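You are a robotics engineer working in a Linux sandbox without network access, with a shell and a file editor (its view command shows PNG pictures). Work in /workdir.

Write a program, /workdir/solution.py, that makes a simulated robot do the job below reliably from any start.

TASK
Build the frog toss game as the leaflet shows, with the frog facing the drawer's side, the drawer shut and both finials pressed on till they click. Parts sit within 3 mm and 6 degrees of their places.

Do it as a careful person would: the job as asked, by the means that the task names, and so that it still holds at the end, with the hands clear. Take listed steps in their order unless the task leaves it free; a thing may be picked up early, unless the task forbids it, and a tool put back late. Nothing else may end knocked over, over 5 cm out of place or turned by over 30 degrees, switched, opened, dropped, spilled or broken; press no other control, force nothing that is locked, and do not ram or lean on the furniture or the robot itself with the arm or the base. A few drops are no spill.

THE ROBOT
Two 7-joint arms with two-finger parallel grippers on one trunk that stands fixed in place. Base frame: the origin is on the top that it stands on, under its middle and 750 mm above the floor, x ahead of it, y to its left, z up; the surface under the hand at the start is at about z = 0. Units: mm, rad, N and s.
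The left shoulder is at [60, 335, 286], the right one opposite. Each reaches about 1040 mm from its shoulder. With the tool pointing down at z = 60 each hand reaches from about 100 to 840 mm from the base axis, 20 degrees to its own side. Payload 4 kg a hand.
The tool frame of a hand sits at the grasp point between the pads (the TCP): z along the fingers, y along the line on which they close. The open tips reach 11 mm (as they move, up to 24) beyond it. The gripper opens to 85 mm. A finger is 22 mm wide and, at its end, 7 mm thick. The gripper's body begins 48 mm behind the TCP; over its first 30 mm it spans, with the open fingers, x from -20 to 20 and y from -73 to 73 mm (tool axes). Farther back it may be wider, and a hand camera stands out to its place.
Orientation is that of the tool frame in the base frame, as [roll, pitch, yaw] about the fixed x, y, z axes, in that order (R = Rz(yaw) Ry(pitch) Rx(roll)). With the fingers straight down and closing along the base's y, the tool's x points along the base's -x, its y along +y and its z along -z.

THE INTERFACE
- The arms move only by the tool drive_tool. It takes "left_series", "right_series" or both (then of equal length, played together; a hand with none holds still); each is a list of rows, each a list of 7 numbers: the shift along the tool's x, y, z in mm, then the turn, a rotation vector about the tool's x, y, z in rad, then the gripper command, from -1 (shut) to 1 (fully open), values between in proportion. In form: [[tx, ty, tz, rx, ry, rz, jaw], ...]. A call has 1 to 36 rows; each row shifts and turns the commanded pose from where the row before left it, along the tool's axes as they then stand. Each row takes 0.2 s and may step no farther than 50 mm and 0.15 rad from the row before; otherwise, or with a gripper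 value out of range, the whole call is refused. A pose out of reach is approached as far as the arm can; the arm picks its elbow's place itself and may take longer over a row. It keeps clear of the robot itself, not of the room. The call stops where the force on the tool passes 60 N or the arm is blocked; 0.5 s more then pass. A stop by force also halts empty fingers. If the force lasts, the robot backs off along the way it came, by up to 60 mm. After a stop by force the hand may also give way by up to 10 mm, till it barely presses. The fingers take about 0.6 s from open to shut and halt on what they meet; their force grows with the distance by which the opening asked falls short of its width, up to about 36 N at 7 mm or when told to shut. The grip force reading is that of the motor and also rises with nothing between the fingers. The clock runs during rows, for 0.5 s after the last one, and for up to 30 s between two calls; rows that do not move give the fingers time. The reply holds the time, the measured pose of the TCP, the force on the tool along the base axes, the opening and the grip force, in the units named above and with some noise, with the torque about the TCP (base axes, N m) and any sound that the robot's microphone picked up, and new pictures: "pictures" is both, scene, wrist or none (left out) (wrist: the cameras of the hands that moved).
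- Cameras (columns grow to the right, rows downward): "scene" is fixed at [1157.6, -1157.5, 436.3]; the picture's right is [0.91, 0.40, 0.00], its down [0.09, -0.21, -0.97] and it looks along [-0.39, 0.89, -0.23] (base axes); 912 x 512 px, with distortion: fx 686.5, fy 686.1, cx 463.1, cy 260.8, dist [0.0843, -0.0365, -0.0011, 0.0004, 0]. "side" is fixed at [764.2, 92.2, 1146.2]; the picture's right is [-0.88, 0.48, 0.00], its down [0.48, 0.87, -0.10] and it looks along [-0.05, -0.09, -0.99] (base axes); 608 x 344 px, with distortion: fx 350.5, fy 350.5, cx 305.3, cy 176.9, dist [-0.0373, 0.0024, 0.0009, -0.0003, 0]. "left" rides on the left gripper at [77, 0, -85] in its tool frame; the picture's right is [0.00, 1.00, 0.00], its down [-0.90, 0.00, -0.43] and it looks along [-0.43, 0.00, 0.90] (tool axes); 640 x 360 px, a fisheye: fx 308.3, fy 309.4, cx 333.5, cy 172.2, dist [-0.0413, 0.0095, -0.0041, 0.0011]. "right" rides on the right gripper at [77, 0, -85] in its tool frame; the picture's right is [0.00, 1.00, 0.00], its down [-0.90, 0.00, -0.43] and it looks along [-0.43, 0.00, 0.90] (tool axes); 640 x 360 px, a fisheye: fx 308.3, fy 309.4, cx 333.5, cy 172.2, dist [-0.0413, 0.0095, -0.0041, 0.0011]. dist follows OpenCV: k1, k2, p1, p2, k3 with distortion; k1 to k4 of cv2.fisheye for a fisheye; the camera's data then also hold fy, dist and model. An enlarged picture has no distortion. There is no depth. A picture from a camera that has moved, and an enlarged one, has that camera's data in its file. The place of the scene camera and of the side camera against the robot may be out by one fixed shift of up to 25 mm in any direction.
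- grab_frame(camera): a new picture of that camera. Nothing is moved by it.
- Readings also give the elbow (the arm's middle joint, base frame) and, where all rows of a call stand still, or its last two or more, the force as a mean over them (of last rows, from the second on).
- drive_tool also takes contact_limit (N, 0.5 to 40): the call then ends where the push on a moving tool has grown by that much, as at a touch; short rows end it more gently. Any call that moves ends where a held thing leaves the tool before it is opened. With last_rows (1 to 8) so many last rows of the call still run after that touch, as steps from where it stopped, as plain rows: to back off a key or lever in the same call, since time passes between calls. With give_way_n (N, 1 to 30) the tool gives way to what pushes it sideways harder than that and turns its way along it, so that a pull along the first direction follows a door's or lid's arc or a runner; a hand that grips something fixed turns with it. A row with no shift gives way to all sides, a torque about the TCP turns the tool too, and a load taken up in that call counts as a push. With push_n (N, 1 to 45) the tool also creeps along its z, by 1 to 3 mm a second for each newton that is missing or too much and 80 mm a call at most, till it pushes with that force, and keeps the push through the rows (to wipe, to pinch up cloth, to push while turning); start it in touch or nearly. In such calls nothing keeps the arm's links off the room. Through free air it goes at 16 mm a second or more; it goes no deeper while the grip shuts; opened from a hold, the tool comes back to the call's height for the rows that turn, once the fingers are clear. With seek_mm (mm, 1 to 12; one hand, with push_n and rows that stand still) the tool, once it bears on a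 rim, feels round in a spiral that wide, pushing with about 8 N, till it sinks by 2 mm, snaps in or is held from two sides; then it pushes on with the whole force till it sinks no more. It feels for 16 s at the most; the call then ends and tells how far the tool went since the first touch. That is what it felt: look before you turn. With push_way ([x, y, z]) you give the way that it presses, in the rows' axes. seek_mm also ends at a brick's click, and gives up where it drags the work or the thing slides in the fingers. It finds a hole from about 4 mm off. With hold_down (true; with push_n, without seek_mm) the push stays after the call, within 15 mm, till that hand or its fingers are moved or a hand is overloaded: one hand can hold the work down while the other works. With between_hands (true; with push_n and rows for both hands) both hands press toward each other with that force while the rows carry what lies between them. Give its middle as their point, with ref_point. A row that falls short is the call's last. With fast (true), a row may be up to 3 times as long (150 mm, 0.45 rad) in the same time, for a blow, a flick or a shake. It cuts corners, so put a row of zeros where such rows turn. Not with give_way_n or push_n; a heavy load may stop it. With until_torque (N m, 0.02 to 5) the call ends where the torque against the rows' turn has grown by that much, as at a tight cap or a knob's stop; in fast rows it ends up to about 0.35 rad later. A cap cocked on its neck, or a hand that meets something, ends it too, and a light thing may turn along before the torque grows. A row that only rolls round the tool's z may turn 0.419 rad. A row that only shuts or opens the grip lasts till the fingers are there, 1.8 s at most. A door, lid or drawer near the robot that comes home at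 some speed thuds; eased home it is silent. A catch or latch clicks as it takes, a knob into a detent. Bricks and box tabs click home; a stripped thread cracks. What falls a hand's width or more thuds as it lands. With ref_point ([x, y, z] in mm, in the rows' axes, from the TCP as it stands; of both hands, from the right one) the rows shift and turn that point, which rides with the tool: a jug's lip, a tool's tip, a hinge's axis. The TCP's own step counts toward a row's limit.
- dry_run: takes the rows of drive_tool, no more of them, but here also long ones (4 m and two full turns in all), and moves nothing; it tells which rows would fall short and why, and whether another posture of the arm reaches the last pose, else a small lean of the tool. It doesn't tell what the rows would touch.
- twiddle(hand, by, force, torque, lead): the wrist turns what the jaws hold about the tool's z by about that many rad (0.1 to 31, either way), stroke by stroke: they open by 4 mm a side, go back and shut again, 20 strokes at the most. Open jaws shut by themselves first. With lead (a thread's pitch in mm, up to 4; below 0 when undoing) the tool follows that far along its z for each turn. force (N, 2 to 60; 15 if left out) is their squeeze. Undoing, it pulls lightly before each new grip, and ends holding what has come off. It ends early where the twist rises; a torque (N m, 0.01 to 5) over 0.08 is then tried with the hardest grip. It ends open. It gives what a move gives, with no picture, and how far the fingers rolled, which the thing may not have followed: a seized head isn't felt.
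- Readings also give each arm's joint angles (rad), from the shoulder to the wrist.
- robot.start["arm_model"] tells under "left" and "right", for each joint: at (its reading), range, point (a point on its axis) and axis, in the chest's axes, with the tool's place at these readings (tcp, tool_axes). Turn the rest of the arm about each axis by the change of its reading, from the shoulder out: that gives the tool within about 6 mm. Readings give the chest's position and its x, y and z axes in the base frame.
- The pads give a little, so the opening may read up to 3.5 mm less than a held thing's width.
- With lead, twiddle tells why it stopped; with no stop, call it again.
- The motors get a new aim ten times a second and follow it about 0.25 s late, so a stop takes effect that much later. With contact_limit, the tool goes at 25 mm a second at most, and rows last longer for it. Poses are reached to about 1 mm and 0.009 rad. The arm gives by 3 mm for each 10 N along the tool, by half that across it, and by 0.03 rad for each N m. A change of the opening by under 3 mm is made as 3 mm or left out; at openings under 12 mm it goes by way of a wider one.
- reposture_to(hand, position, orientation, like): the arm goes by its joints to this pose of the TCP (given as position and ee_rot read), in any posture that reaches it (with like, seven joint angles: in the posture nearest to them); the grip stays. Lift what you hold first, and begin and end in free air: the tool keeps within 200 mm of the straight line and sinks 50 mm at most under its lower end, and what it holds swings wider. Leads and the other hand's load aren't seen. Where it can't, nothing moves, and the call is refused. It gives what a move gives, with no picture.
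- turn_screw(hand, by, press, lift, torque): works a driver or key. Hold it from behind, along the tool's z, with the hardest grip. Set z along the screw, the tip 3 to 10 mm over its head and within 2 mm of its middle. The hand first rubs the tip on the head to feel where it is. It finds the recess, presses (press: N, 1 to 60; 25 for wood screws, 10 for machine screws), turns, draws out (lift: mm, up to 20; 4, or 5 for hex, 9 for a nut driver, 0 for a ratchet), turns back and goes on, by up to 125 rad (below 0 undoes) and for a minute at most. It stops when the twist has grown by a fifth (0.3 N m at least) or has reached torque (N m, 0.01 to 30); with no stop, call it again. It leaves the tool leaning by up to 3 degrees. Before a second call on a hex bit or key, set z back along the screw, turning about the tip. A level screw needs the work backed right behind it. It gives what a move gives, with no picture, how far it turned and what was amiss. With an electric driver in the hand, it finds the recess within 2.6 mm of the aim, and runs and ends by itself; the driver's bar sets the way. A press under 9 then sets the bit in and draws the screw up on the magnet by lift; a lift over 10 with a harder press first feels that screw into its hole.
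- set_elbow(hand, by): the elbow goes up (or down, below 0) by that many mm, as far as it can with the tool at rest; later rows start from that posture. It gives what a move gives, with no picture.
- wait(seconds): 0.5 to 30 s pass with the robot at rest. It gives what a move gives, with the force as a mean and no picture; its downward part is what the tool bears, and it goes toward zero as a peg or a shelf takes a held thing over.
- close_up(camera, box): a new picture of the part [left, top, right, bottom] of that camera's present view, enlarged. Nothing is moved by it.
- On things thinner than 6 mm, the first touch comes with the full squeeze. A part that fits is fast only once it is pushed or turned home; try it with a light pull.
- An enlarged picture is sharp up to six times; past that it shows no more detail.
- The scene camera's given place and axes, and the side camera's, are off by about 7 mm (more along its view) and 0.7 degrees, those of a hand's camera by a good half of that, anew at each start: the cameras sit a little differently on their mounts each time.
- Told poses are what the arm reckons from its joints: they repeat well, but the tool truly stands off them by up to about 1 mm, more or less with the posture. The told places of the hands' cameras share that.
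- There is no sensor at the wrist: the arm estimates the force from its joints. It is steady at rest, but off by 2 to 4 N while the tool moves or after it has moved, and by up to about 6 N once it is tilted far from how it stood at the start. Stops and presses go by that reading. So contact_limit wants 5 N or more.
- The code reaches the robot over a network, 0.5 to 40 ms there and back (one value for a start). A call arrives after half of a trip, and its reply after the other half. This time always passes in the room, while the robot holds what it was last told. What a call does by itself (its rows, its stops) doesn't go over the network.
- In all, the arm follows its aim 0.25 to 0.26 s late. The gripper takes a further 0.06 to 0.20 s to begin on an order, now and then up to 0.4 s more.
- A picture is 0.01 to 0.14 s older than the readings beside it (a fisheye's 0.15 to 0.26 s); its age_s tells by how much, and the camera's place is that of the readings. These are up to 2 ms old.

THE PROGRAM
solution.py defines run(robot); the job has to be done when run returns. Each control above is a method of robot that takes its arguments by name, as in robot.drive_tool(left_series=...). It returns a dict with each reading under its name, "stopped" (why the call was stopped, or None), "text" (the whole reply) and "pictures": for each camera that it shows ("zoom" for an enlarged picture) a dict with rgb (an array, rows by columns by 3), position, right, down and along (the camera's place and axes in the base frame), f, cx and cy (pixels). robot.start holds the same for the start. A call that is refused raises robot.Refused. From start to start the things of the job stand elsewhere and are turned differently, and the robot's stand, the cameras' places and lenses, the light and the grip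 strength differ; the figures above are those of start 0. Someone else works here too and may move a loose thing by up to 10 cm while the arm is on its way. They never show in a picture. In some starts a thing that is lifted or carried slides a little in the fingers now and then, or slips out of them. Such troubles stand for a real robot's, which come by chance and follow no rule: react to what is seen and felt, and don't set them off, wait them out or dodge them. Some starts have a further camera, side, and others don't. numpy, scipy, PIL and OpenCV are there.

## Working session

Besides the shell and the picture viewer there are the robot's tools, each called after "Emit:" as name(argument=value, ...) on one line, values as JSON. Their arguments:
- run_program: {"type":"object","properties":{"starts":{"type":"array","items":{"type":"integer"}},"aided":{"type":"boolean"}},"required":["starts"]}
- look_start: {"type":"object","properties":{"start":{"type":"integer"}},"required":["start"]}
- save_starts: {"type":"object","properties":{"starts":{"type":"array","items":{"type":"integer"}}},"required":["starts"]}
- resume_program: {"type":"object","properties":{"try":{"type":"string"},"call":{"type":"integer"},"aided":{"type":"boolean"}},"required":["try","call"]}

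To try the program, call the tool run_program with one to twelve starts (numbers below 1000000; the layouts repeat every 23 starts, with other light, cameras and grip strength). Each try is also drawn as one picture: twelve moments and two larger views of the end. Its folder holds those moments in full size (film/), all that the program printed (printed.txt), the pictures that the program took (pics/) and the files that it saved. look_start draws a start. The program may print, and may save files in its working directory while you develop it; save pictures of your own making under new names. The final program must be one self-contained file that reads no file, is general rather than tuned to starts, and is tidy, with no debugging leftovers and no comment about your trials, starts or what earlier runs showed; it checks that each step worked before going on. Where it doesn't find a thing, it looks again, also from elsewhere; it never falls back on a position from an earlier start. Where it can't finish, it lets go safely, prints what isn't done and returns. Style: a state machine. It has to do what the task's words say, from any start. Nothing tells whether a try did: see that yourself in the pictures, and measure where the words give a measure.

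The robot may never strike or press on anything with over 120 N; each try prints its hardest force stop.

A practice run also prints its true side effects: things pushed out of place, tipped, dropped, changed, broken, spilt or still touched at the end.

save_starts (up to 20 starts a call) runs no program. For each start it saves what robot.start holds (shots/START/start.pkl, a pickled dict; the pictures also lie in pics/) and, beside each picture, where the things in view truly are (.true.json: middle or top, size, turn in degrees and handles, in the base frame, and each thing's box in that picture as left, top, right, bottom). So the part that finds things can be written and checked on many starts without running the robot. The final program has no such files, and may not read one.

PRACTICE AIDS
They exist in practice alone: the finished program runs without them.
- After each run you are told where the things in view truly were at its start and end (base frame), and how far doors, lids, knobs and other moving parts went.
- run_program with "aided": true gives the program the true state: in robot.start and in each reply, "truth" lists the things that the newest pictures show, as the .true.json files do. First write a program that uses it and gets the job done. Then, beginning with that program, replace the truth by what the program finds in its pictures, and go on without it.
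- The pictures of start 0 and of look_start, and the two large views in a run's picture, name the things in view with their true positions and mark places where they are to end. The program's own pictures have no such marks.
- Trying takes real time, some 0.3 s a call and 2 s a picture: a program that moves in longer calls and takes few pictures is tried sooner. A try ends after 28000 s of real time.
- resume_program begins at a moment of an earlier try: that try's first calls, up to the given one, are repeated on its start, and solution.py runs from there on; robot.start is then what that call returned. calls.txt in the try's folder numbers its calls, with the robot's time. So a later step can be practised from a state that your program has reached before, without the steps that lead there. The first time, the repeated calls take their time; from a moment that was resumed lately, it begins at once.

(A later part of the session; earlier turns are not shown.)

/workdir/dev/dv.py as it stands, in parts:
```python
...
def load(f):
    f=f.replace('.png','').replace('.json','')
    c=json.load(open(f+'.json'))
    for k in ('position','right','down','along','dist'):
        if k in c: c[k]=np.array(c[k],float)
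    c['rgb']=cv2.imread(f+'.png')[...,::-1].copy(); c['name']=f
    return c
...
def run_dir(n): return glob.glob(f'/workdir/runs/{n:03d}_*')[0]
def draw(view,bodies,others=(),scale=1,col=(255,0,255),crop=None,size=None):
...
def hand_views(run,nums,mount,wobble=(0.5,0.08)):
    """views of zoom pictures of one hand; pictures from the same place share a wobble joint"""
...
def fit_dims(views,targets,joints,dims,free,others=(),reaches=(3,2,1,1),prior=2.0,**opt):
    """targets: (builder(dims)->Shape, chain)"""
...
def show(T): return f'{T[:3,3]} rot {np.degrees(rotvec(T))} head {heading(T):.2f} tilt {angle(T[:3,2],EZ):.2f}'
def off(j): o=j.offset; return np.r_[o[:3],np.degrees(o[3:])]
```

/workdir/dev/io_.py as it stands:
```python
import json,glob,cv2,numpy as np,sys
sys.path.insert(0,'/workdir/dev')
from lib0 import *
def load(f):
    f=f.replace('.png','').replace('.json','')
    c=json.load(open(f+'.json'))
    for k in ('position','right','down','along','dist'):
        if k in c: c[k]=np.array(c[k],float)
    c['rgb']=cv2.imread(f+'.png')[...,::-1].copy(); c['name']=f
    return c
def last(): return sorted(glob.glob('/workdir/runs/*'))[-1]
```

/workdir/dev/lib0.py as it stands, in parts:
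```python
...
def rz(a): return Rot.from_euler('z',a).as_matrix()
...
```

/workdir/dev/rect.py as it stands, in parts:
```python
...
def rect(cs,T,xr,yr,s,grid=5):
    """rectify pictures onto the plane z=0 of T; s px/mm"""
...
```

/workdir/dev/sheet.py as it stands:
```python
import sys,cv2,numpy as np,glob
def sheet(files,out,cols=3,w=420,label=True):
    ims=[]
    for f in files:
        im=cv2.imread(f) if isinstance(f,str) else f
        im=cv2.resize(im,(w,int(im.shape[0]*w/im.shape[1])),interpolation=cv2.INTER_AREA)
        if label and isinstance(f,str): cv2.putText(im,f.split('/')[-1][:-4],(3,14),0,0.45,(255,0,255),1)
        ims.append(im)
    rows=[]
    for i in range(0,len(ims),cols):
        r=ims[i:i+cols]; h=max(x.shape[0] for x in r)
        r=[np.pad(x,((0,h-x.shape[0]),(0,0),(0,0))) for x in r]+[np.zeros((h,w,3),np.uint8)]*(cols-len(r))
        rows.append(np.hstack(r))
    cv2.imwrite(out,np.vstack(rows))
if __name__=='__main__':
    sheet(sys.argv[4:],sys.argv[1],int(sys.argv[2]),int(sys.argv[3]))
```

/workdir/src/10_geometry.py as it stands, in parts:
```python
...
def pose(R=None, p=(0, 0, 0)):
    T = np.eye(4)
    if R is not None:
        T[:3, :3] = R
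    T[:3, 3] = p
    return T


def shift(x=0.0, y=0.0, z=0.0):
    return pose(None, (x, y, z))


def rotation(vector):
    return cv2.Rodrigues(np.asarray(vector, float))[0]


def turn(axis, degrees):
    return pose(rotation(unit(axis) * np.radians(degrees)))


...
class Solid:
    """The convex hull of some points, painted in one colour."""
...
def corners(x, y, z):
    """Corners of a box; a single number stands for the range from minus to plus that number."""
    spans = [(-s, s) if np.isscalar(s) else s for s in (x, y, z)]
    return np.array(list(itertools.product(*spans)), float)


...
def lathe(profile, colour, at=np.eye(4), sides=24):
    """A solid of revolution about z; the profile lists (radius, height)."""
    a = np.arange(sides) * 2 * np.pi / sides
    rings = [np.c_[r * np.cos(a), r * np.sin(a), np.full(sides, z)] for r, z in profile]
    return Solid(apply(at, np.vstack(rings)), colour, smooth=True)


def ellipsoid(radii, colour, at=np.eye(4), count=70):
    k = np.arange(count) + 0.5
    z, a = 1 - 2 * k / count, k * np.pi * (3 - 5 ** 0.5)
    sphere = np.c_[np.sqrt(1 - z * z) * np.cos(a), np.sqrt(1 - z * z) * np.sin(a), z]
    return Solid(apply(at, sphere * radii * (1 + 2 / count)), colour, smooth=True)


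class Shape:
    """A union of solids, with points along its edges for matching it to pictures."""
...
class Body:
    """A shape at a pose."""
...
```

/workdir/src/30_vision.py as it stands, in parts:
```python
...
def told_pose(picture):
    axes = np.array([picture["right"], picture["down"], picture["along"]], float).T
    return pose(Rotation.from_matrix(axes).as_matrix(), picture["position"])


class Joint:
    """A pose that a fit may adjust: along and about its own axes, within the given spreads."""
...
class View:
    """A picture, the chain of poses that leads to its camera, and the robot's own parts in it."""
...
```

View /workdir/view/a.png

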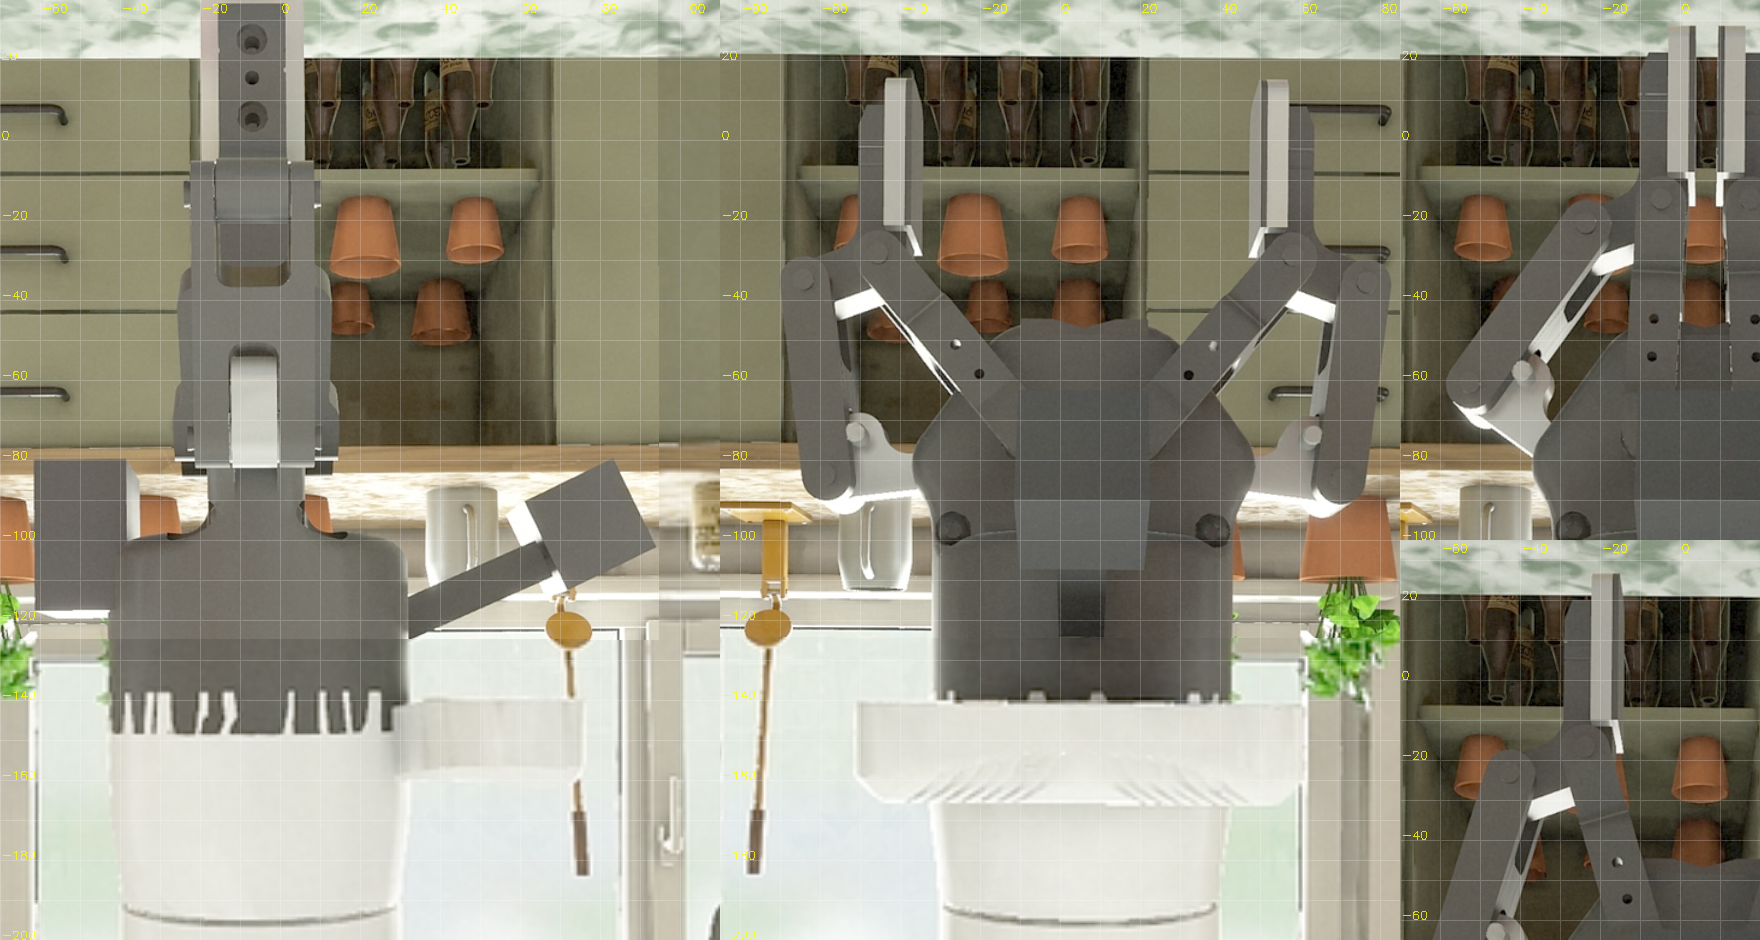

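View /workdir/runs/011_start0/pics/021_zoom.png

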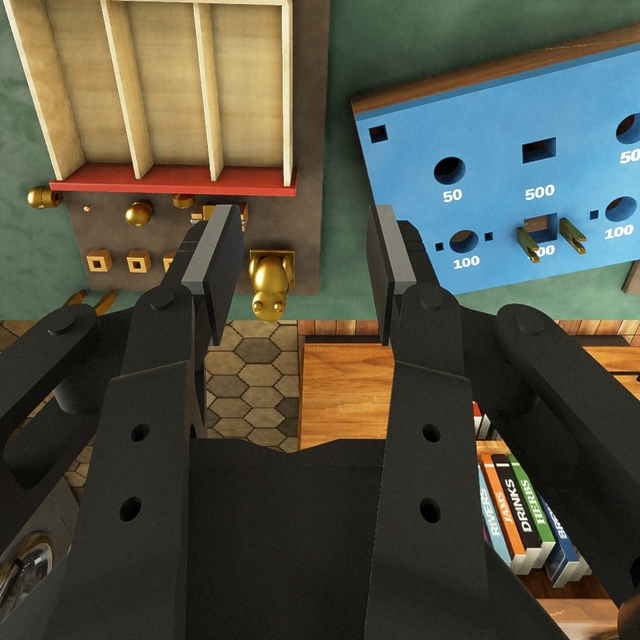

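```bash
cd /workdir/dev; cat > g2.py <<'E'
from rect import *
d='/workdir/runs/010_start1'
def L(*n):
    cs=[load(f'{d}/pics/{i:03d}_zoom') for i in n]
    for c in cs: c['rgb']=(255*(c['rgb']/255.)**0.7).astype(np.uint8)
    return cs
def T(x,y,z,a):
    T=np.eye(4); T[:3,:3]=rz(np.radians(a)); T[:3,3]=[x,y,z]; return T
a=rect(L(50,51),T(564,-275,10,90),(-190,130),(-130,250),2.4,10)
b=rect(L(23,27),T(584,208,10,-5),(-260,140),(-60,320),2.4,10)
h=min(a.shape[0],b.shape[0])
cv2.imwrite('/workdir/view/a.png',np.hstack([a[:h],b[:h]]))
E
python3 g2.py
```

```text
(no output)
```

View /workdir/view/a.png

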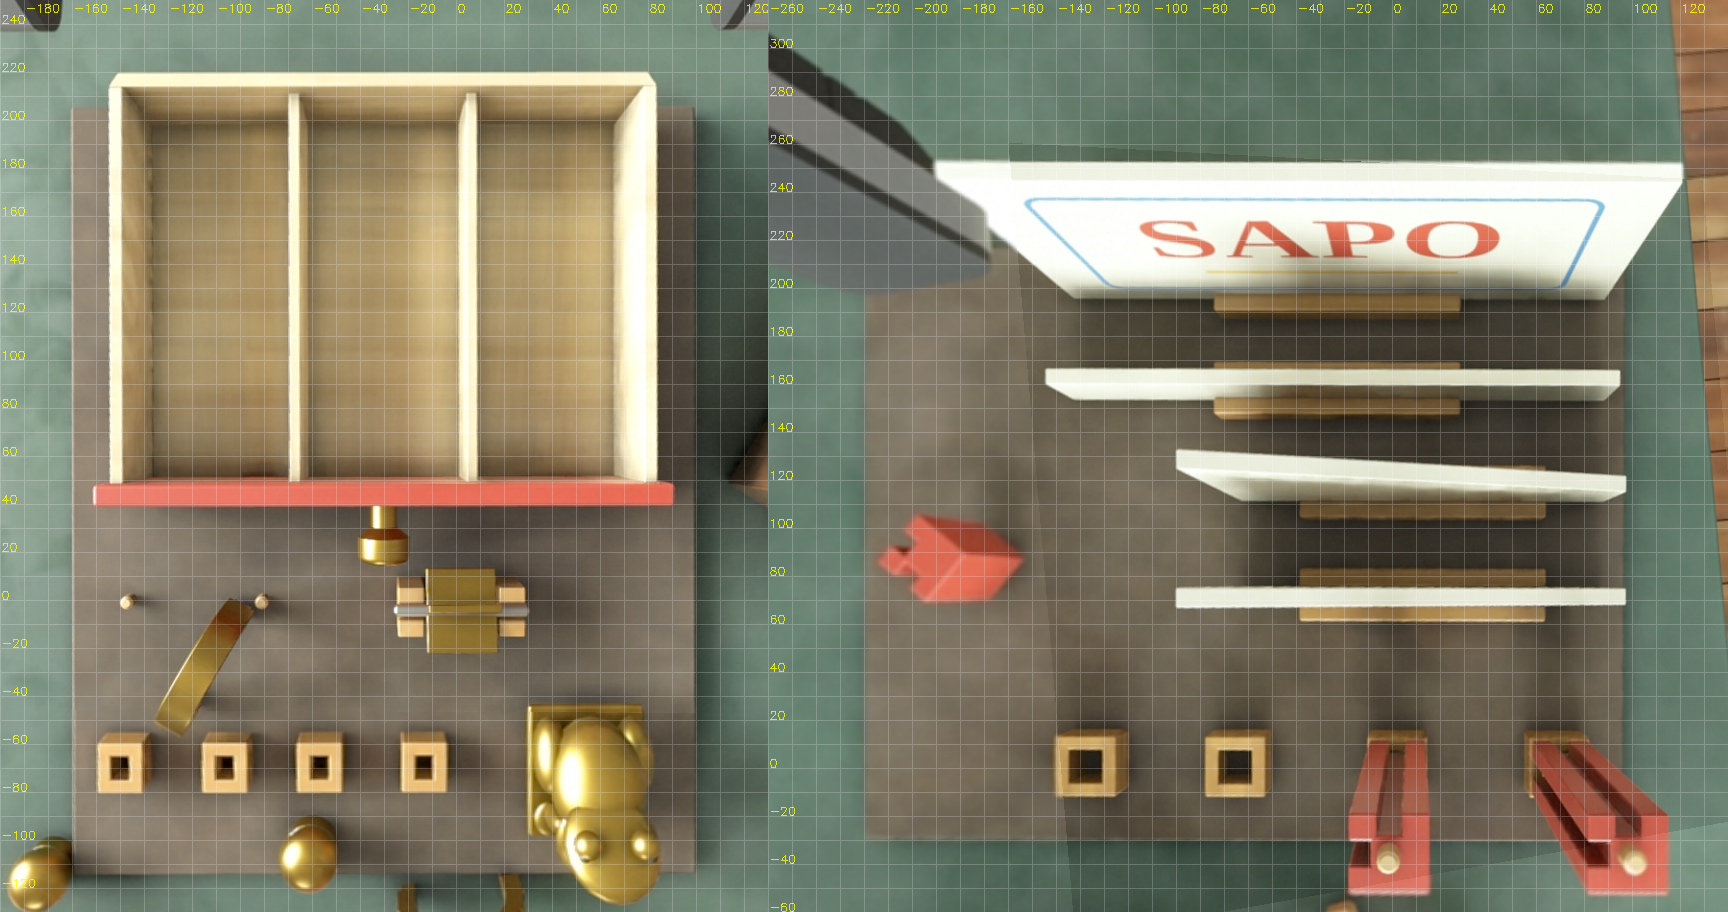

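```bash
cd /workdir/dev; cat > pm.py <<'E'
from dv import *
def btray(d):
    S=[box((d['x0'],d['x1']),(d['y0'],d['y1']),(0,8),BROWN)]
    for x in (d['p0'],d['p1']): S.append(lathe([(d['pr'],8),(d['pr'],d['ph']-1),(d['pr']-1,d['ph'])],WOOD,shift(x,0),12))
    for c in (d['b0'],d['b1']):
        for s in (-21,21):
            S+= [box(d['bw'],d['bl'],(8,d['bh']),WOOD,shift(c+s,d['by'])),box(d['hw'],d['hl'],(d['bh']-.3,d['bh']+.02),DARK,shift(c+s,d['by']))]
    S+=[box(d['fw'],d['fl'],(8,d['fh']),WOOD,shift(d['fx'],d['fy']))]
    for s in (-1,1):
        xs=np.sort([s*d['w0'],s*d['w1']])
        S.append(box(xs,d['wl'],(8,d['ws']),WOOD))
        for t in (-1,1): S.append(box(xs,np.sort([t*d['wg'],t*d['wl']]),(d['ws']-1,d['wh']),WOOD))
    return Shape(S,1.5)
BT=dict(x0=-160,x1=96,y0=-112,y1=205,p0=-80,p1=-135,pr=2.4,ph=15,b0=-36,b1=-116,by=-66,bw=9,bl=10,bh=20,hw=3.5,hl=4.5,fw=18,fl=14,fh=21,fx=50,fy=-66,w0=15,w1=25,wl=9,ws=27,wg=3,wh=32)
def wheel(d):
    S=[lathe([(d['ar']-1,-d['al']),(d['ar'],1-d['al']),(d['ar'],d['al']-1),(d['ar']-1,d['al'])],WHITE,turn(EY,90),12),
       box(d['pw'],d['pr'],d['pt'],BRASS),box(d['pw'],d['pt'],d['pr'],BRASS)]
    return Shape(S,1.0)
WH=dict(ar=2.5,al=26,pw=13,pr=16,pt=1.2)
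def drawer(d):
    # origin: bottom, middle of the front panel's back; +y into the cabinet
    w,L,h,t=d['w'],d['L'],d['h'],d['t']
    S=[box(d['fw'],(-d['ft'],0),(d['f0'],d['f1']),RED),box(w,(0,L-1),(0,d['floor']),WOOD)]
    for s in (-1,1):
        S.append(box(np.sort([s*w,s*(w-t)]),(0,L-t),(0,h),WOOD)); S.append(box(np.sort([s*d['d0'],s*d['d1']]),(0,L-t),(0,d['dh']),WOOD))
    S.append(Solid(np.vstack([corners(w,(L-t,L-d['cl']),(0,h)),corners(w-d['cw'],(L,L),(d['cb'],h-d['ch']))[[0,1,4,5]]]),WOOD))
    K=shift(0,-d['ft'],d['kz'])@turn(EX,90)
    S+=[lathe([(d['sr'],0),(d['sr'],d['k0']+1)],BRASS,K,16),lathe([(d['kr']-1,d['k0']),(d['kr'],d['k0']+1),(d['kr'],d['k1']-2),(d['kr']-2,d['k1'])],BRASS,K,20)]
    return Shape(S,2.5)
DR=dict(w=100,L=152,h=38,t=5,fw=105,ft=8,f0=0,f1=44,floor=4,d0=31,d1=35,dh=35,cl=4,cw=3,cb=1,ch=2,kz=22,sr=4.5,k0=11,k1=23,kr=9.5)
def finial(d):
    return Shape([lathe([(d['r0'],0),(d['r0'],d['h0']),(d['r0']-1,d['h0']+1)],BRASS),
        lathe([(d['r1'],d['h1']),(d['r2'],d['h2']),(d['r3'],d['h3']),(d['r4'],d['h4']),(d['r5'],24)],BRASS),lathe([(2.8,-.02),(2.8,.3)],DARK,sides=12)],1.0)
FI=dict(r0=11,h0=7,r1=10,h1=8,r2=12,h2=13,r3=11,h3=18,r4=8,h4=22,r5=3)
def bridge(d):
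    n=8; S=[]
    def ring(r,a): return np.array([r*np.cos(a),d['leg']+r*np.sin(a)])
    for k in range(n):
        q=[ring(r,a) for r in (d['ri'],d['ro']) for a in (k*np.pi/n,(k+1)*np.pi/n)]
        S.append(Solid([[x,y,z] for x,z in q for y in (-d['t'],d['t'])],BRASS))
    for s in (-1,1):
        S.append(box(np.sort([s*d['ri'],s*d['ro']]),d['t'],(0,d['leg']),BRASS))
        S.append(peg(d['px'],d['py'],-d['pl'],0,(d['c0'],d['c1']),BRASS,shift(21*s)))
    return Shape(S,1.0)
BR=dict(ri=16.5,ro=25.5,leg=12,t=6,px=3,py=4,pl=9,c0=1,c1=2)
def post(d,tall):
    h=d['ht'] if tall else d['hs']; g,k=d['g'],d['k']   # grooves open toward +x and +y
    S=[box((-11,k),(-11,k),(0,h),RED),box((-11,11),(-11,-g),(0,h),RED),box((-11,-g),(-11,11),(0,h),RED),box((g,11),(g,11),(0,h),RED),
       peg(d['tw'],d['tw'],-d['tl'],0,(d['c0'],d['c1']),WOOD)]
    if tall: S.append(lathe([(d['pr'],h),(d['pr'],h+d['ph']-1),(d['pr']-d['pc'],h+d['ph'])],WOOD,sides=14))
    return Shape(S,1.2)
PO=dict(ht=112,hs=46,g=3.5,k=5,tw=6,tl=14,c0=1.5,c1=2.5,pr=3,ph=7,pc=1)
def board(d,half,h0,h1):
    p=[[x,y,z] for y in (-3,3) for x,z in ((-half,d['c1']),(half,d['c1']),(-half,h0),(half,h1))]+list(corners(half-d['c0'],3-d['c2'],(0,0))[::2])
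    return Shape([Solid(p,WHITE)],2.0)
BO=dict(c0=1.5,c1=3,c2=1,lo=40)
def ptray(d):
    S=[box((d['x0'],d['x1']),(d['y0'],d['y1']),(0,8),BROWN)]
    for x in (d['s0'],d['s1'],0,65): S+=[box(d['bw'],d['bw'],(8,d['bh']),WOOD,shift(x)),box(d['hw'],d['hw'],(d['bh']-.3,d['bh']+.02),DARK,shift(x))]
    for k in range(4):
        for s in (-1,1): S.append(box(d['rl'],np.sort([s*d['r0'],s*d['r1']]),(8,d['rh']),WOOD,shift(d['fx'] if k<2 else d['bx'],d['ry']+42*k)))
    return Shape(S,1.5)
PT=dict(x0=-228,x1=87,y0=-33,y1=222,s0=-125,s1=-65,bw=12.5,bh=24,hw=6.5,rl=49,r0=3.5,r1=10,rh=18,fx=10,bx=-25,ry=69)
def at(x,y,z,a): return shift(x,y,z)@turn(EZ,a)
E
cat > f2.py <<'E'
from pm import *
mount=Joint(np.eye(4),4,0.5)
vs,js=hand_views(10,[40,41,45,46,50,51,54,55,56],mount); print([v.name for v in vs])
flat=lambda T:Joint(T,(5,5,.01),(.01,.01,3))
TR=flat(at(564,-275,0,90)); DJ=flat(at(454+60,-305,8,90)); W=Joint(at(564,-275,30,90)@turn(EX,15),2,(40,2,2))
tr,dr=Body(btray(BT),TR.T),Body(drawer(DR),DJ.T)
print(fit(vs,[(tr,[TR]),(dr,[DJ])],[TR,DJ,mount],reaches=(10,6,4,2)),off(mount),show(TR.T),show(DJ.T))
fit_dims(vs,[(btray,[TR])],[TR,mount]+js,BT,list(BT),others=[dr],reaches=(5,3,2,1)); print(off(mount),show(TR.T))
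bs=fit_dims(vs,[(drawer,[DJ])],[DJ]+js,DR,[k for k in DR if k not in('fw',)],others=[],reaches=(5,3,2,1)); print(off(mount),show(DJ.T))
ims=[draw(v,bs+[Body(btray(BT),TR.T)]) for v in vs if v.name in (46,51)]
mount=Joint(np.eye(4),4,0.5)
vs,js=hand_views(10,range(5,38),mount)
P=flat(at(584,208,0,-5)); T1=flat(at(584,208,24,85)); T2=flat(at(649,202,24,85)); S1=flat(at(427,305,22,135))
Bs=[flat(at(601,276,8,-5)),flat(at(604,318,8,-5)),flat(at(573,363,8,-5)),flat(at(577,404,8,-5))]
bf=[lambda d:board(d,75.5,100,d['lo'])]*2+[lambda d:board(d,110.5,30,30),lambda d:board(d,110.5,106,106)]
tg=[(Body(ptray(PT),P.T),[P])]+[(Body(post(PO,1),j.T),[j]) for j in (T1,T2)]+[(Body(f(BO),j.T),[j]) for f,j in zip(bf,Bs)]
wide=[v for v in vs if v.name in (5,9,14,18,23,27,32,36)]
print(fit(wide,tg,[P,T1,T2,mount]+Bs,reaches=(10,6,4,2)),off(mount)); 
for j in [P,T1,T2]+Bs: print(show(inv(P.T)@j.T))
b=fit_dims(vs,[(ptray,[P])],[P,mount]+js,PT,list(PT),others=[t[0] for t in tg[1:]],reaches=(5,3,2,1)); print(off(mount),show(P.T))
b+=fit_dims(vs,[(f,[j]) for f,j in zip(bf,Bs)],Bs+js,BO,list(BO),others=[t[0] for t in tg[:3]],reaches=(8,5,3,2,1))
best=None
for a in range(0,360,90):
    S1=flat(at(427,305,22,135+a)); s=fit(vs,[(Body(post(PO,0),S1.T),[S1])],[S1]); print(a,s)
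    if best is None or s>best[0]: best=(s,S1)
S1=best[1]; best=None
for a in range(0,360,90):
  for h in (0,180):
    S2=Joint(shift(560,119,11)@turn(EZ,h+98)@turn(EY,90)@turn(EZ,a)@shift(0,0,-16),3,5); s=fit(vs,[(Body(post(PO,0),S2.T),[S2])],[S2],others=b+[t[0] for t in tg[1:3]],reaches=(8,4,2,1)); print(a,h,s)
    if best is None or s>best[0]: best=(s,S2)
S2=best[1]
T1,T2=[Joint(j.T,1,1) for j in (T1,T2)]
b+=fit_dims(vs,[(lambda d:post(d,1),[T1]),(lambda d:post(d,1),[T2]),(lambda d:post(d,0),[S1]),(lambda d:post(d,0),[S2])],[T1,T2,S1,S2]+js,PO,list(PO),others=b)
for j in (T1,T2,S1,S2): print(show(j.T))
ims+=[draw(v,b) for v in vs if v.name in (27,17,15,16)]
sheet(ims,'/workdir/view/a.png',3,560)
E
python3 f2.py
```

```text
[40, 41, 45, 46, 50, 51, 54, 55]
[0.7092627473429612, 0.734658173182436] [-1.4  -3.15  2.46 -0.2   0.19 -0.2 ] [ 564.53 -273.14    0.  ] rot [ 0.   -0.   90.09] head 90.09 tilt 0.00 [ 513.82 -304.63    8.  ] rot [-0.   -0.   90.39] head 90.39 tilt 0.00
x0=-159.11(0.58) x1=99.26(0.39) y0=-113.98(0.52) y1=204.59(0.76) p0=-79.88(0.44) p1=-135.08(0.59) pr=2.36(0.20) ph=15.67(0.84) b0=-34.96(0.22) b1=-115.13(0.44) by=-65.24(0.34) bw=8.90(0.13) bl=9.80(0.20) bh=19.63(0.40) hw=3.62(0.22) hl=4.57(0.28) fw=18.51(0.30) fl=15.23(0.41) fh=21.70(0.69) fx=50.37(0.39) fy=-64.84(0.54) w0=14.83(0.14) w1=24.44(0.14) wl=9.36(0.12) ws=31.63(0.44) wg=3.58(0.72) wh=31.74(0.49)
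found 0.77 rms 0.335
[ 0.21 -2.21  2.33 -0.05 -0.15  0.02] [ 564.5  -275.35   -0.  ] rot [ 0.   -0.   90.02] head 90.02 tilt 0.00
w=99.13(0.22) L=151.91(0.33) h=37.89(0.59) t=0.64(0.13) ft=7.76(0.14) f0=0.32(1.84) f1=42.40(0.67) floor=2.38(0.83) d0=32.81(0.11) d1=32.81(0.11) dh=36.09(0.57) cl=6.03(0.18) cw=3.00(2.00) cb=1.00(2.00) ch=1.83(0.80) kz=23.74(0.95) sr=3.46(0.55) k0=11.90(0.54) k1=23.72(0.47) kr=8.06(0.36)
found 0.73 rms 0.4
[ 0.21 -2.21  2.33 -0.05 -0.15  0.02] [ 514.14 -303.57    8.  ] rot [-0.   -0.   90.05] head 90.05 tilt 0.00
[0.7020909642721, 0.875415975311266, 0.8910563526179466, 0.8891402651042023, 0.85267386599138, 0.906925905404105, 0.7735751924355136] [ 1.34  1.77 -0.36 -0.04 -0.01  0.32]
[0. 0. 0.] rot [0. 0. 0.] head 0.00 tilt 0.00
[-0.    0.08 24.  ] rot [-0.    0.   89.59] head 89.59 tilt 0.00
[64.87 -0.11 24.  ] rot [-0.01 -0.   89.68] head 89.68 tilt 0.01
[10.21 69.01  8.  ] rot [-0.   -0.   -0.19] head -0.19 tilt 0.00
[ 10.36 111.     8.  ] rot [ 0.    0.   -0.23] head -0.23 tilt 0.00
[-24.46 153.16   8.  ] rot [ 0.   -0.   -0.22] head -0.22 tilt 0.00
[-24.19 195.13   8.  ] rot [ 0.01 -0.   -0.19] head -0.19 tilt 0.01
x0=-224.48(0.25) x1=84.80(0.20) y0=-34.66(0.06) y1=220.34(0.55) s0=-124.93(0.16) s1=-64.96(0.12) bw=11.88(0.03) bh=25.19(0.17) hw=6.82(0.04) rl=49.87(0.11) r0=3.54(0.11) r1=10.43(0.06) rh=19.00(0.27) fx=10.00(0.15) bx=-24.88(0.21) ry=69.08(0.11)
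found 0.77 rms 0.268
[ 0.46  1.   -0.92 -0.2   0.18  0.02] [584.39 209.25   0.  ] rot [ 0.    0.   -5.12] head -5.12 tilt 0.00
c0=1.53(1.94) c1=3.08(0.18) c2=1.71(0.18) lo=40.00(0.21)
found 0.75 rms 0.208
0 [0.9549248774238656]
90 [0.843211054678423]
180 [0.7013002365117327]
270 [0.8528078968627387]
0 0 [0.6120560652959027]
0 180 [0.8859867949549799]
90 0 [0.5763349918967298]
90 180 [0.8040821618965236]
180 0 [0.5027083898632223]
180 180 [0.8097481492148114]
270 0 [0.5374380155478923]
270 180 [0.8727523328266684]
ht=109.68(0.71) hs=44.75(0.12) g=3.56(0.02) k=4.99(0.07) tw=5.98(0.04) tl=15.16(0.07) c0=1.30(0.08) c1=2.15(0.26) pr=3.03(0.06) ph=7.40(0.23) pc=-0.05(0.09)
found 0.81 rms 0.285
[584.32 209.1   23.8 ] rot [ 0.14  0.1  84.86] head 84.86 tilt 0.15
[649.67 203.32  23.62] rot [ 0.18 -0.07 84.9 ] head 84.90 tilt 0.17
[425.49 306.29  22.  ] rot [ -0.     0.   135.05] head 135.05 tilt 0.00
[556.91 134.86   9.32] rot [ 60.31  74.4  -60.33] head -44.02 tilt 89.88
```

View /workdir/view/a.png

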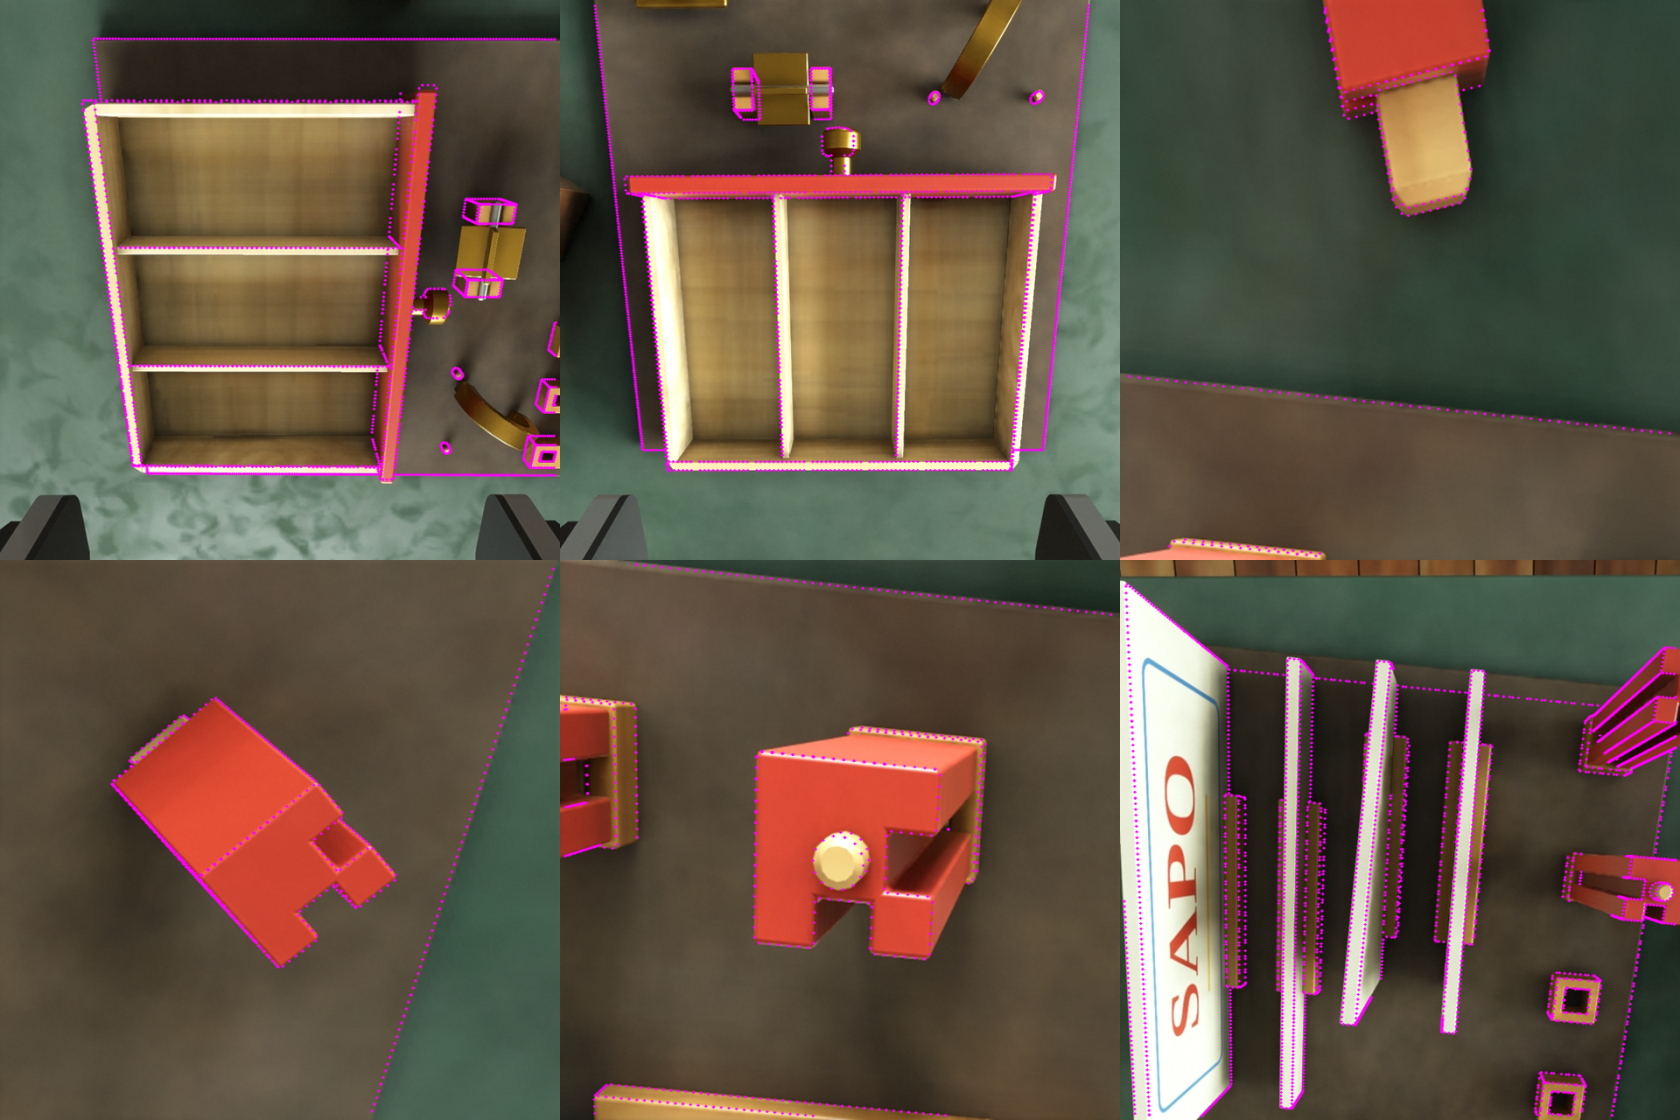

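```bash
cd /workdir/dev; cat > f3.py <<'E'
from pm import *
mount=Joint(pose(rotation(np.radians([-.05,-.15,.02])),[.2,-2.2,2.3]),4,0.5)
vs,js=hand_views(10,[40,41,45,46,50,51,54,55,56],mount)
flat=lambda T:Joint(T,(5,5,.01),(.01,.01,3))
TR=flat(at(564.4,-275.3,0,90)); DJ=flat(at(514,-305.3,8,90))
BT.update(x0=-160,x1=100,y0=-115,y1=205,b0=-35,b1=-115,by=-65,fy=-65)
DR.update(w=98,d0=30.5,d1=34.5,f1=43,cl=5)
tr,dr=Body(btray(BT),TR.T),Body(drawer(DR),DJ.T)
print(fit(vs,[(tr,[TR]),(dr,[DJ])],[TR,DJ,mount]+js,reaches=(2,2,1)),off(mount),show(TR.T),show(DJ.T))
bs=fit_dims(vs,[(drawer,[DJ]),(lambda d:btray(BT),[TR])],[DJ,TR,mount]+js,DR,[k for k in DR if k not in('fw',)],others=[],reaches=(2,2,1.5,1)); print(off(mount),show(DJ.T))
ims=[draw(v,bs) for v in vs if v.name in (46,)]
# start 0
mount=Joint(np.eye(4),4,0.5)
vs,js=hand_views(9,range(9,44),mount)
sc=Joint(np.eye(4),10,1); svs=[]
for n in (1,2):
    c=load(f'{run_dir(9)}/pics/{n:03d}_zoom'); v=View(c,[told_pose(c),sc]); v.name=n; svs.append(v)
TR=flat(at(613,-221,0,88)); DJ=flat(at(562,-249,8,88)); tr,dr=Body(btray(BT),TR.T),Body(drawer(DR),DJ.T)
print(fit(vs,[(tr,[TR]),(dr,[DJ])],[TR,DJ,mount],reaches=(10,8,5,3,2,1)),off(mount),show(TR.T),show(DJ.T))
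print(fit(vs,[(tr,[TR]),(dr,[DJ])],[TR,DJ,mount]+js,reaches=(2,1)),off(mount),show(TR.T),show(DJ.T))
best=None
for dx in (-8,0,8):
  for dy in (-8,0,8):
    sc.T=shift(dx,dy,0); s=fit(svs,[(tr,[TR]),(dr,[DJ])],[sc],reaches=(10,8,5,3,2,1))
    if best is None or sum(s)>best[0]: best=(sum(s),sc.T)
sc.T=best[1]; print(best[0],off(sc))
al=vs+svs; js+=[sc]
b=fit_dims(al,[(btray,[TR])],[TR,mount]+js,BT,[k for k in BT if k not in ('x0','x1','y0','y1')],others=[dr],reaches=(2,1.5,1))
best=None
for a in (-15,15):
    W=Joint(TR.T@shift(0,0,30)@turn(EX,a),2,(40,2,2)); s=fit(al,[(Body(wheel(WH),W.T),[W])],[W],others=b)
    if best is None or s>best[0]: best=(s,W)
W=best[1]; b+=fit_dims(al,[(wheel,[W])],[W],WH,list(WH),others=b,reaches=(2,1,1)); print(show(inv(TR.T)@W.T))
F=Joint(at(611,-301,8,0),(3,3,1),(.01,.01,.01)); F2=Joint(shift(597,-396,12)@turn(EZ,-4)@turn(EX,82)@shift(0,0,-12),3,(10,10,.01))
fit(al,[(Body(finial(FI),F.T),[F]),(Body(finial(FI),F2.T),[F2])],[F,F2],others=b)
b+=fit_dims(al,[(finial,[F]),(finial,[F2])],[F,F2],FI,[k for k in FI if k[0]=='r']+['h0'],others=b,reaches=(2,1,1),outline_only=True); print(show(F.T),show(F2.T))
B=Joint(at(686,-226,17,155),3,(.5,.5,5)); fit(al,[(Body(bridge(BR),B.T),[B])],[B],others=b)
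b+=fit_dims(al,[(bridge,[B])],[B],BR,list(BR),others=b,reaches=(2,1,1)); print(show(B.T))
ims+=[draw(v,b) for v in al if v.name in (40,41,42)]+[draw(svs[1],b,scale=1.0)[:,:512],draw(svs[0],b)[:,150:662]]
sheet(ims,'/workdir/view/a.png',3,560)
pickle.dump((al,b,TR.T),open('/tmp/r9.pkl','wb'))
E
python3 f3.py
```

```text
[0.8429445462666701, 0.6397609742728293] [ 0.1   1.01 -1.29  0.15 -0.04  0.14] [ 565.15 -275.42    0.  ] rot [-0.   -0.   89.87] head 89.87 tilt 0.00 [ 514.07 -305.59    8.  ] rot [ 0.   -0.   89.94] head 89.94 tilt 0.00
w=100.09(0.11) L=151.44(0.24) h=40.56(0.30) t=4.46(0.12) ft=7.85(0.14) f0=0.21(1.78) f1=43.35(0.44) floor=3.31(0.58) d0=31.32(0.10) d1=34.98(0.09) dh=34.75(0.34) cl=6.03(0.21) cw=3.02(0.97) cb=1.00(2.00) ch=2.38(0.62) kz=22.54(0.92) sr=4.21(0.52) k0=12.57(0.52) k1=23.68(0.53) kr=9.62(0.42)
found 0.76 rms 0.343
[-0.23  0.46 -1.17  0.06  0.01  0.19] [ 513.88 -305.1     8.  ] rot [-0.  -0.  89.9] head 89.90 tilt 0.00
[0.7630092739767665, 0.8355216209088576] [ 5.26  1.09 -0.12  0.13 -0.46  0.11] [ 612.84 -221.82   -0.01] rot [ 0.    0.01 88.1 ] head 88.10 tilt 0.01 [ 560.12 -250.06    8.  ] rot [ 0.01  0.01 88.08] head 88.08 tilt 0.01
[0.7783922802394835, 0.8418094502202016] [ 4.3   1.21 -0.07  0.16 -0.19 -0.17] [ 613.34 -221.84    0.  ] rot [-0.    0.   88.43] head 88.43 tilt 0.00 [ 560.83 -250.52    8.  ] rot [ 0.01  0.01 88.43] head 88.43 tilt 0.01
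1.6029434974929047 [ -3.88 -15.43 -10.52  -0.12   0.09  -0.36]
p0=-79.26(0.10) p1=-135.97(0.25) pr=2.68(0.06) ph=11.23(0.24) b0=-35.18(0.05) b1=-115.76(0.12) by=-65.29(0.04) bw=8.83(0.04) bl=9.95(0.04) bh=19.83(0.08) hw=3.88(0.07) hl=4.81(0.07) fw=17.41(0.06) fl=14.45(0.05) fh=20.27(0.10) fx=49.63(0.07) fy=-64.13(0.06) w0=14.80(0.04) w1=24.47(0.05) wl=9.45(0.03) ws=27.87(0.20) wg=3.21(0.07) wh=31.48(0.11)
found 0.68 rms 0.179
ar=2.51(0.04) al=26.02(0.09) pw=13.42(0.03) pr=15.92(0.03) pt=1.31(0.03)
found 0.81 rms 0.151
[ 0.07  0.52 30.38] rot [-14.59  -0.09  -0.04] head -0.03 tilt 14.59
r0=10.57(0.03) r1=10.58(0.10) r2=11.92(0.04) r3=11.10(0.04) r4=7.53(0.11) r5=3.58(0.35) h0=8.23(1.41)
found 0.8 rms 0.207
[ 610.31 -302.22    8.51] rot [ 0.  0. -0.] head -0.00 tilt 0.00 [ 596.86 -387.27    9.81] rot [82.08 -3.16 -3.55] head -4.36 tilt 82.12
ri=18.32(0.04) ro=25.53(0.03) leg=11.53(0.14) t=5.90(0.02) px=2.94(0.08) py=3.93(0.07) pl=8.06(0.26) c0=0.25(0.14) c1=1.56(0.90)
found 0.81 rms 0.184
[ 685.95 -226.98   17.33] rot [ -0.38   0.29 155.17] head 155.18 tilt 0.35
```

View /workdir/view/a.png

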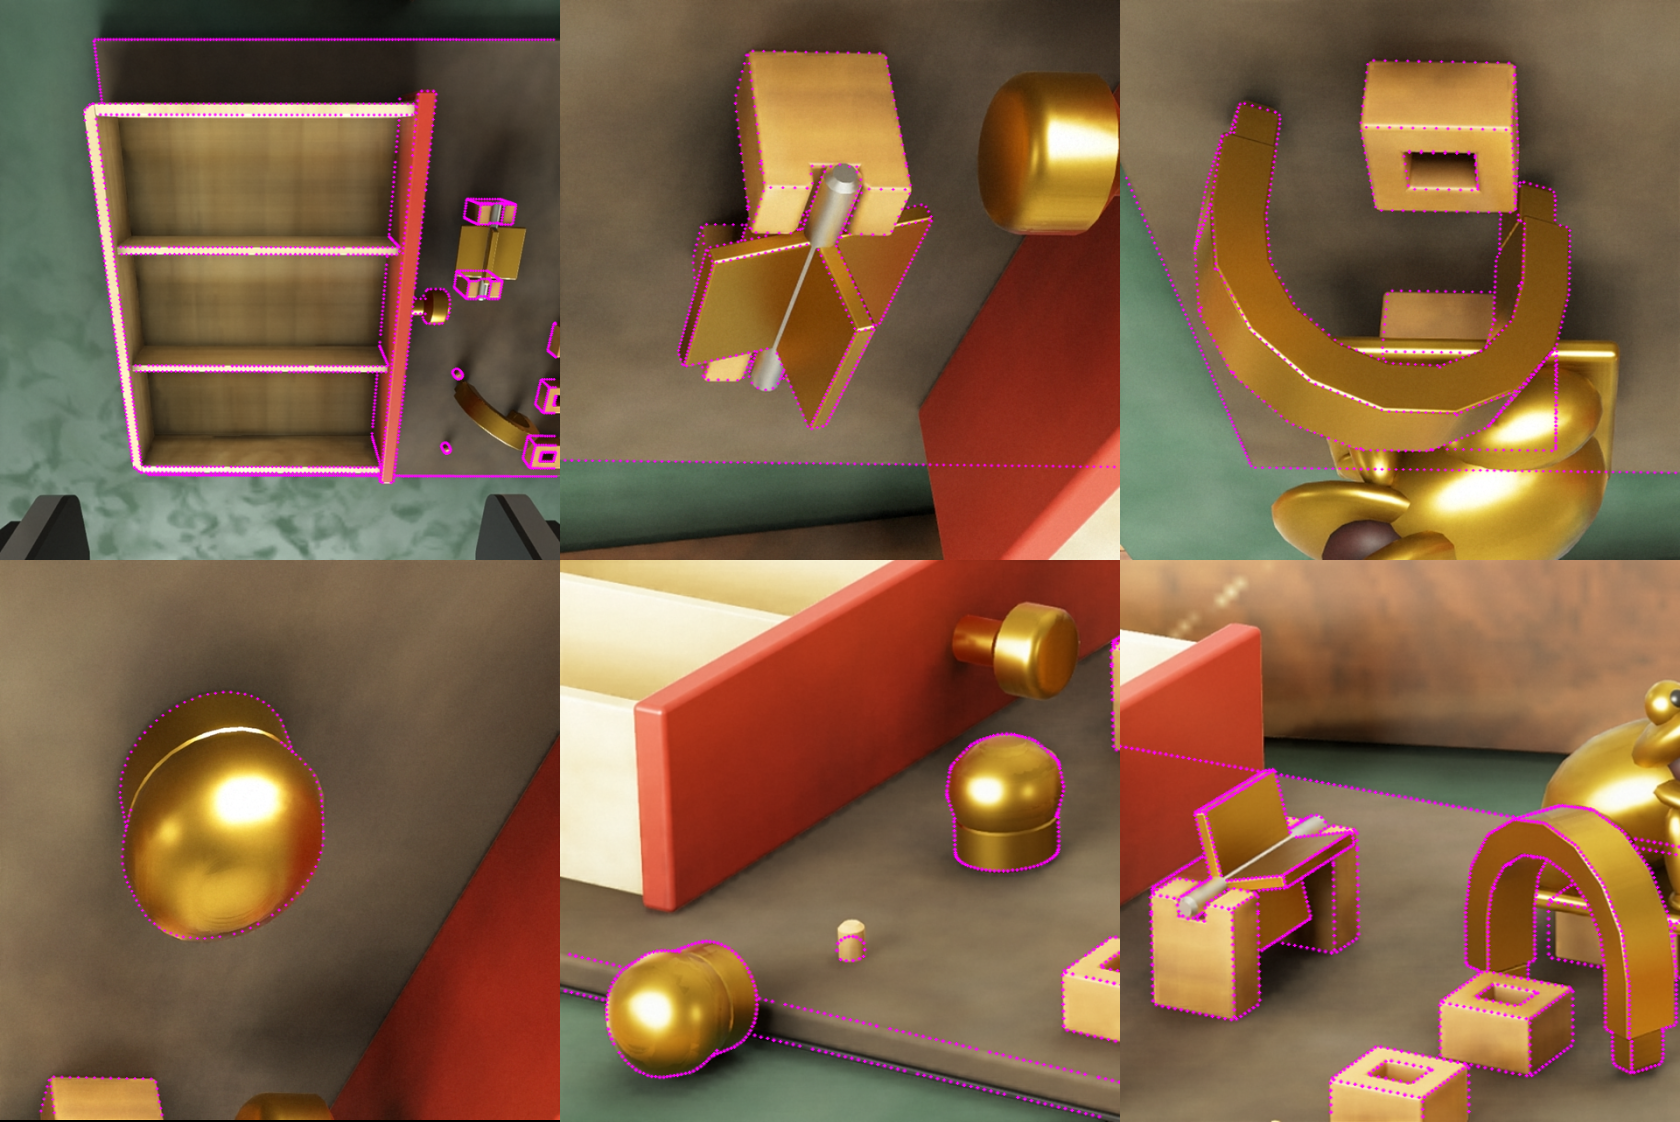

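```bash
cd /workdir/dev; cat >> pm.py <<'E'
def frog(d):
    S=[box(23,26,(0,d['pt']),BRASS),peg(12,8,-10,0,(1.5,2.5),BRASS)]
    for n,c in (('b',BRASS),('j',BRASS),('u',BRASS),('t',DARK)):
        S.append(ellipsoid([d[n+'a'],d[n+'b'],d[n+'c']],c,shift(0,d[n+'y'],d[n+'z'])@turn(EX,d[n+'p']*5),110))
    for n in 'hlfe':
        for s in (-1,1): S.append(ellipsoid([d[n+'a'],d[n+'b'],d[n+'c']],BRASS,shift(s*d[n+'x'],d[n+'y'],d[n+'z']),60))
    return Shape(S,1.5)
FR=dict(pt=4,ba=17,bb=20,bc=13,by=6,bz=17,bp=-3,ja=16,jb=15,jc=4,jy=-15,jz=24,jp=0,ua=15,ub=15,uc=5,uy=-17,uz=38,up=-6,ta=11,tb=10,tc=6,ty=-15,tz=30,tp=0,
 ha=7,hb=12,hc=7,hx=16,hy=13,hz=10,la=3.5,lb=3.5,lc=10,lx=12,ly=-14,lz=12,fa=6,fb=6,fc=2,fx=13,fy=-17,fz=5.5,ea=4.5,eb=4.5,ec=4.5,ex=9,ey=-14,ez=44)
E
cat > f4.py <<'E'
from pm import *
import __main__, dv
al,b,TR=pickle.load(open('/tmp/r9.pkl','rb'))
vs=[v for v in al if v.name in (9,16,24,32,39,1,43,41)]
F=Joint(TR@shift(50,-65,21),1,(.3,.3,1))
bs=fit_dims(vs,[(frog,[F])],[F],FR,list(FR),others=b,reaches=(4,3,2,2,1.5,1),prior=1.5,most=600); print(show(inv(TR)@F.T),bs[0].shape.low,bs[0].shape.high)
sheet([draw(v,bs,b,crop=1.15,size=520) for v in vs if v.name not in (43,41)],'/workdir/view/a.png',3,520)
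pickle.dump(FR,open('/tmp/FR.pkl','wb'))
E
time python3 f4.py
```

```text
pt=0.41(0.11) ba=17.79(0.10) bb=22.57(0.26) bc=14.79(0.17) by=3.20(0.19) bz=16.30(0.22) bp=-4.97(0.16) ja=16.76(0.13) jb=17.62(0.39) jc=3.72(0.37) jy=-14.43(0.34) jz=23.35(0.24) jp=2.26(0.20) ua=16.69(0.09) ub=16.79(0.17) uc=5.52(0.15) uy=-11.53(0.15) uz=36.14(0.14) up=-7.10(0.11) ta=11.28(0.63) tb=8.76(0.99) tc=6.72(0.98) ty=-13.96(0.94) tz=28.64(0.49) tp=0.38(1.30) ha=6.97(0.16) hb=12.62(0.13) hc=8.92(0.28) hx=16.16(0.12) hy=10.66(0.13) hz=7.39(0.16) la=3.90(0.31) lb=3.80(0.13) lc=9.03(0.35) lx=14.19(0.23) ly=-13.56(0.11) lz=10.74(0.29) fa=5.64(0.64) fb=7.01(0.28) fc=1.49(0.56) fx=15.00(0.31) fy=-18.07(0.27) fz=2.49(0.17) ea=4.07(1.43) eb=4.02(0.97) ec=2.70(1.09) ex=7.77(1.04) ey=-15.73(0.87) ez=41.65(0.92)
found 0.78 rms 0.216
[ 50.26 -65.34  23.01] rot [-0.02  0.01  0.02] head 0.02 tilt 0.02 [-23.33 -31.88 -10.  ] [23.21 26.   46.95]
real	0m28.210s
user	0m30.376s
sys	0m0.355s
```

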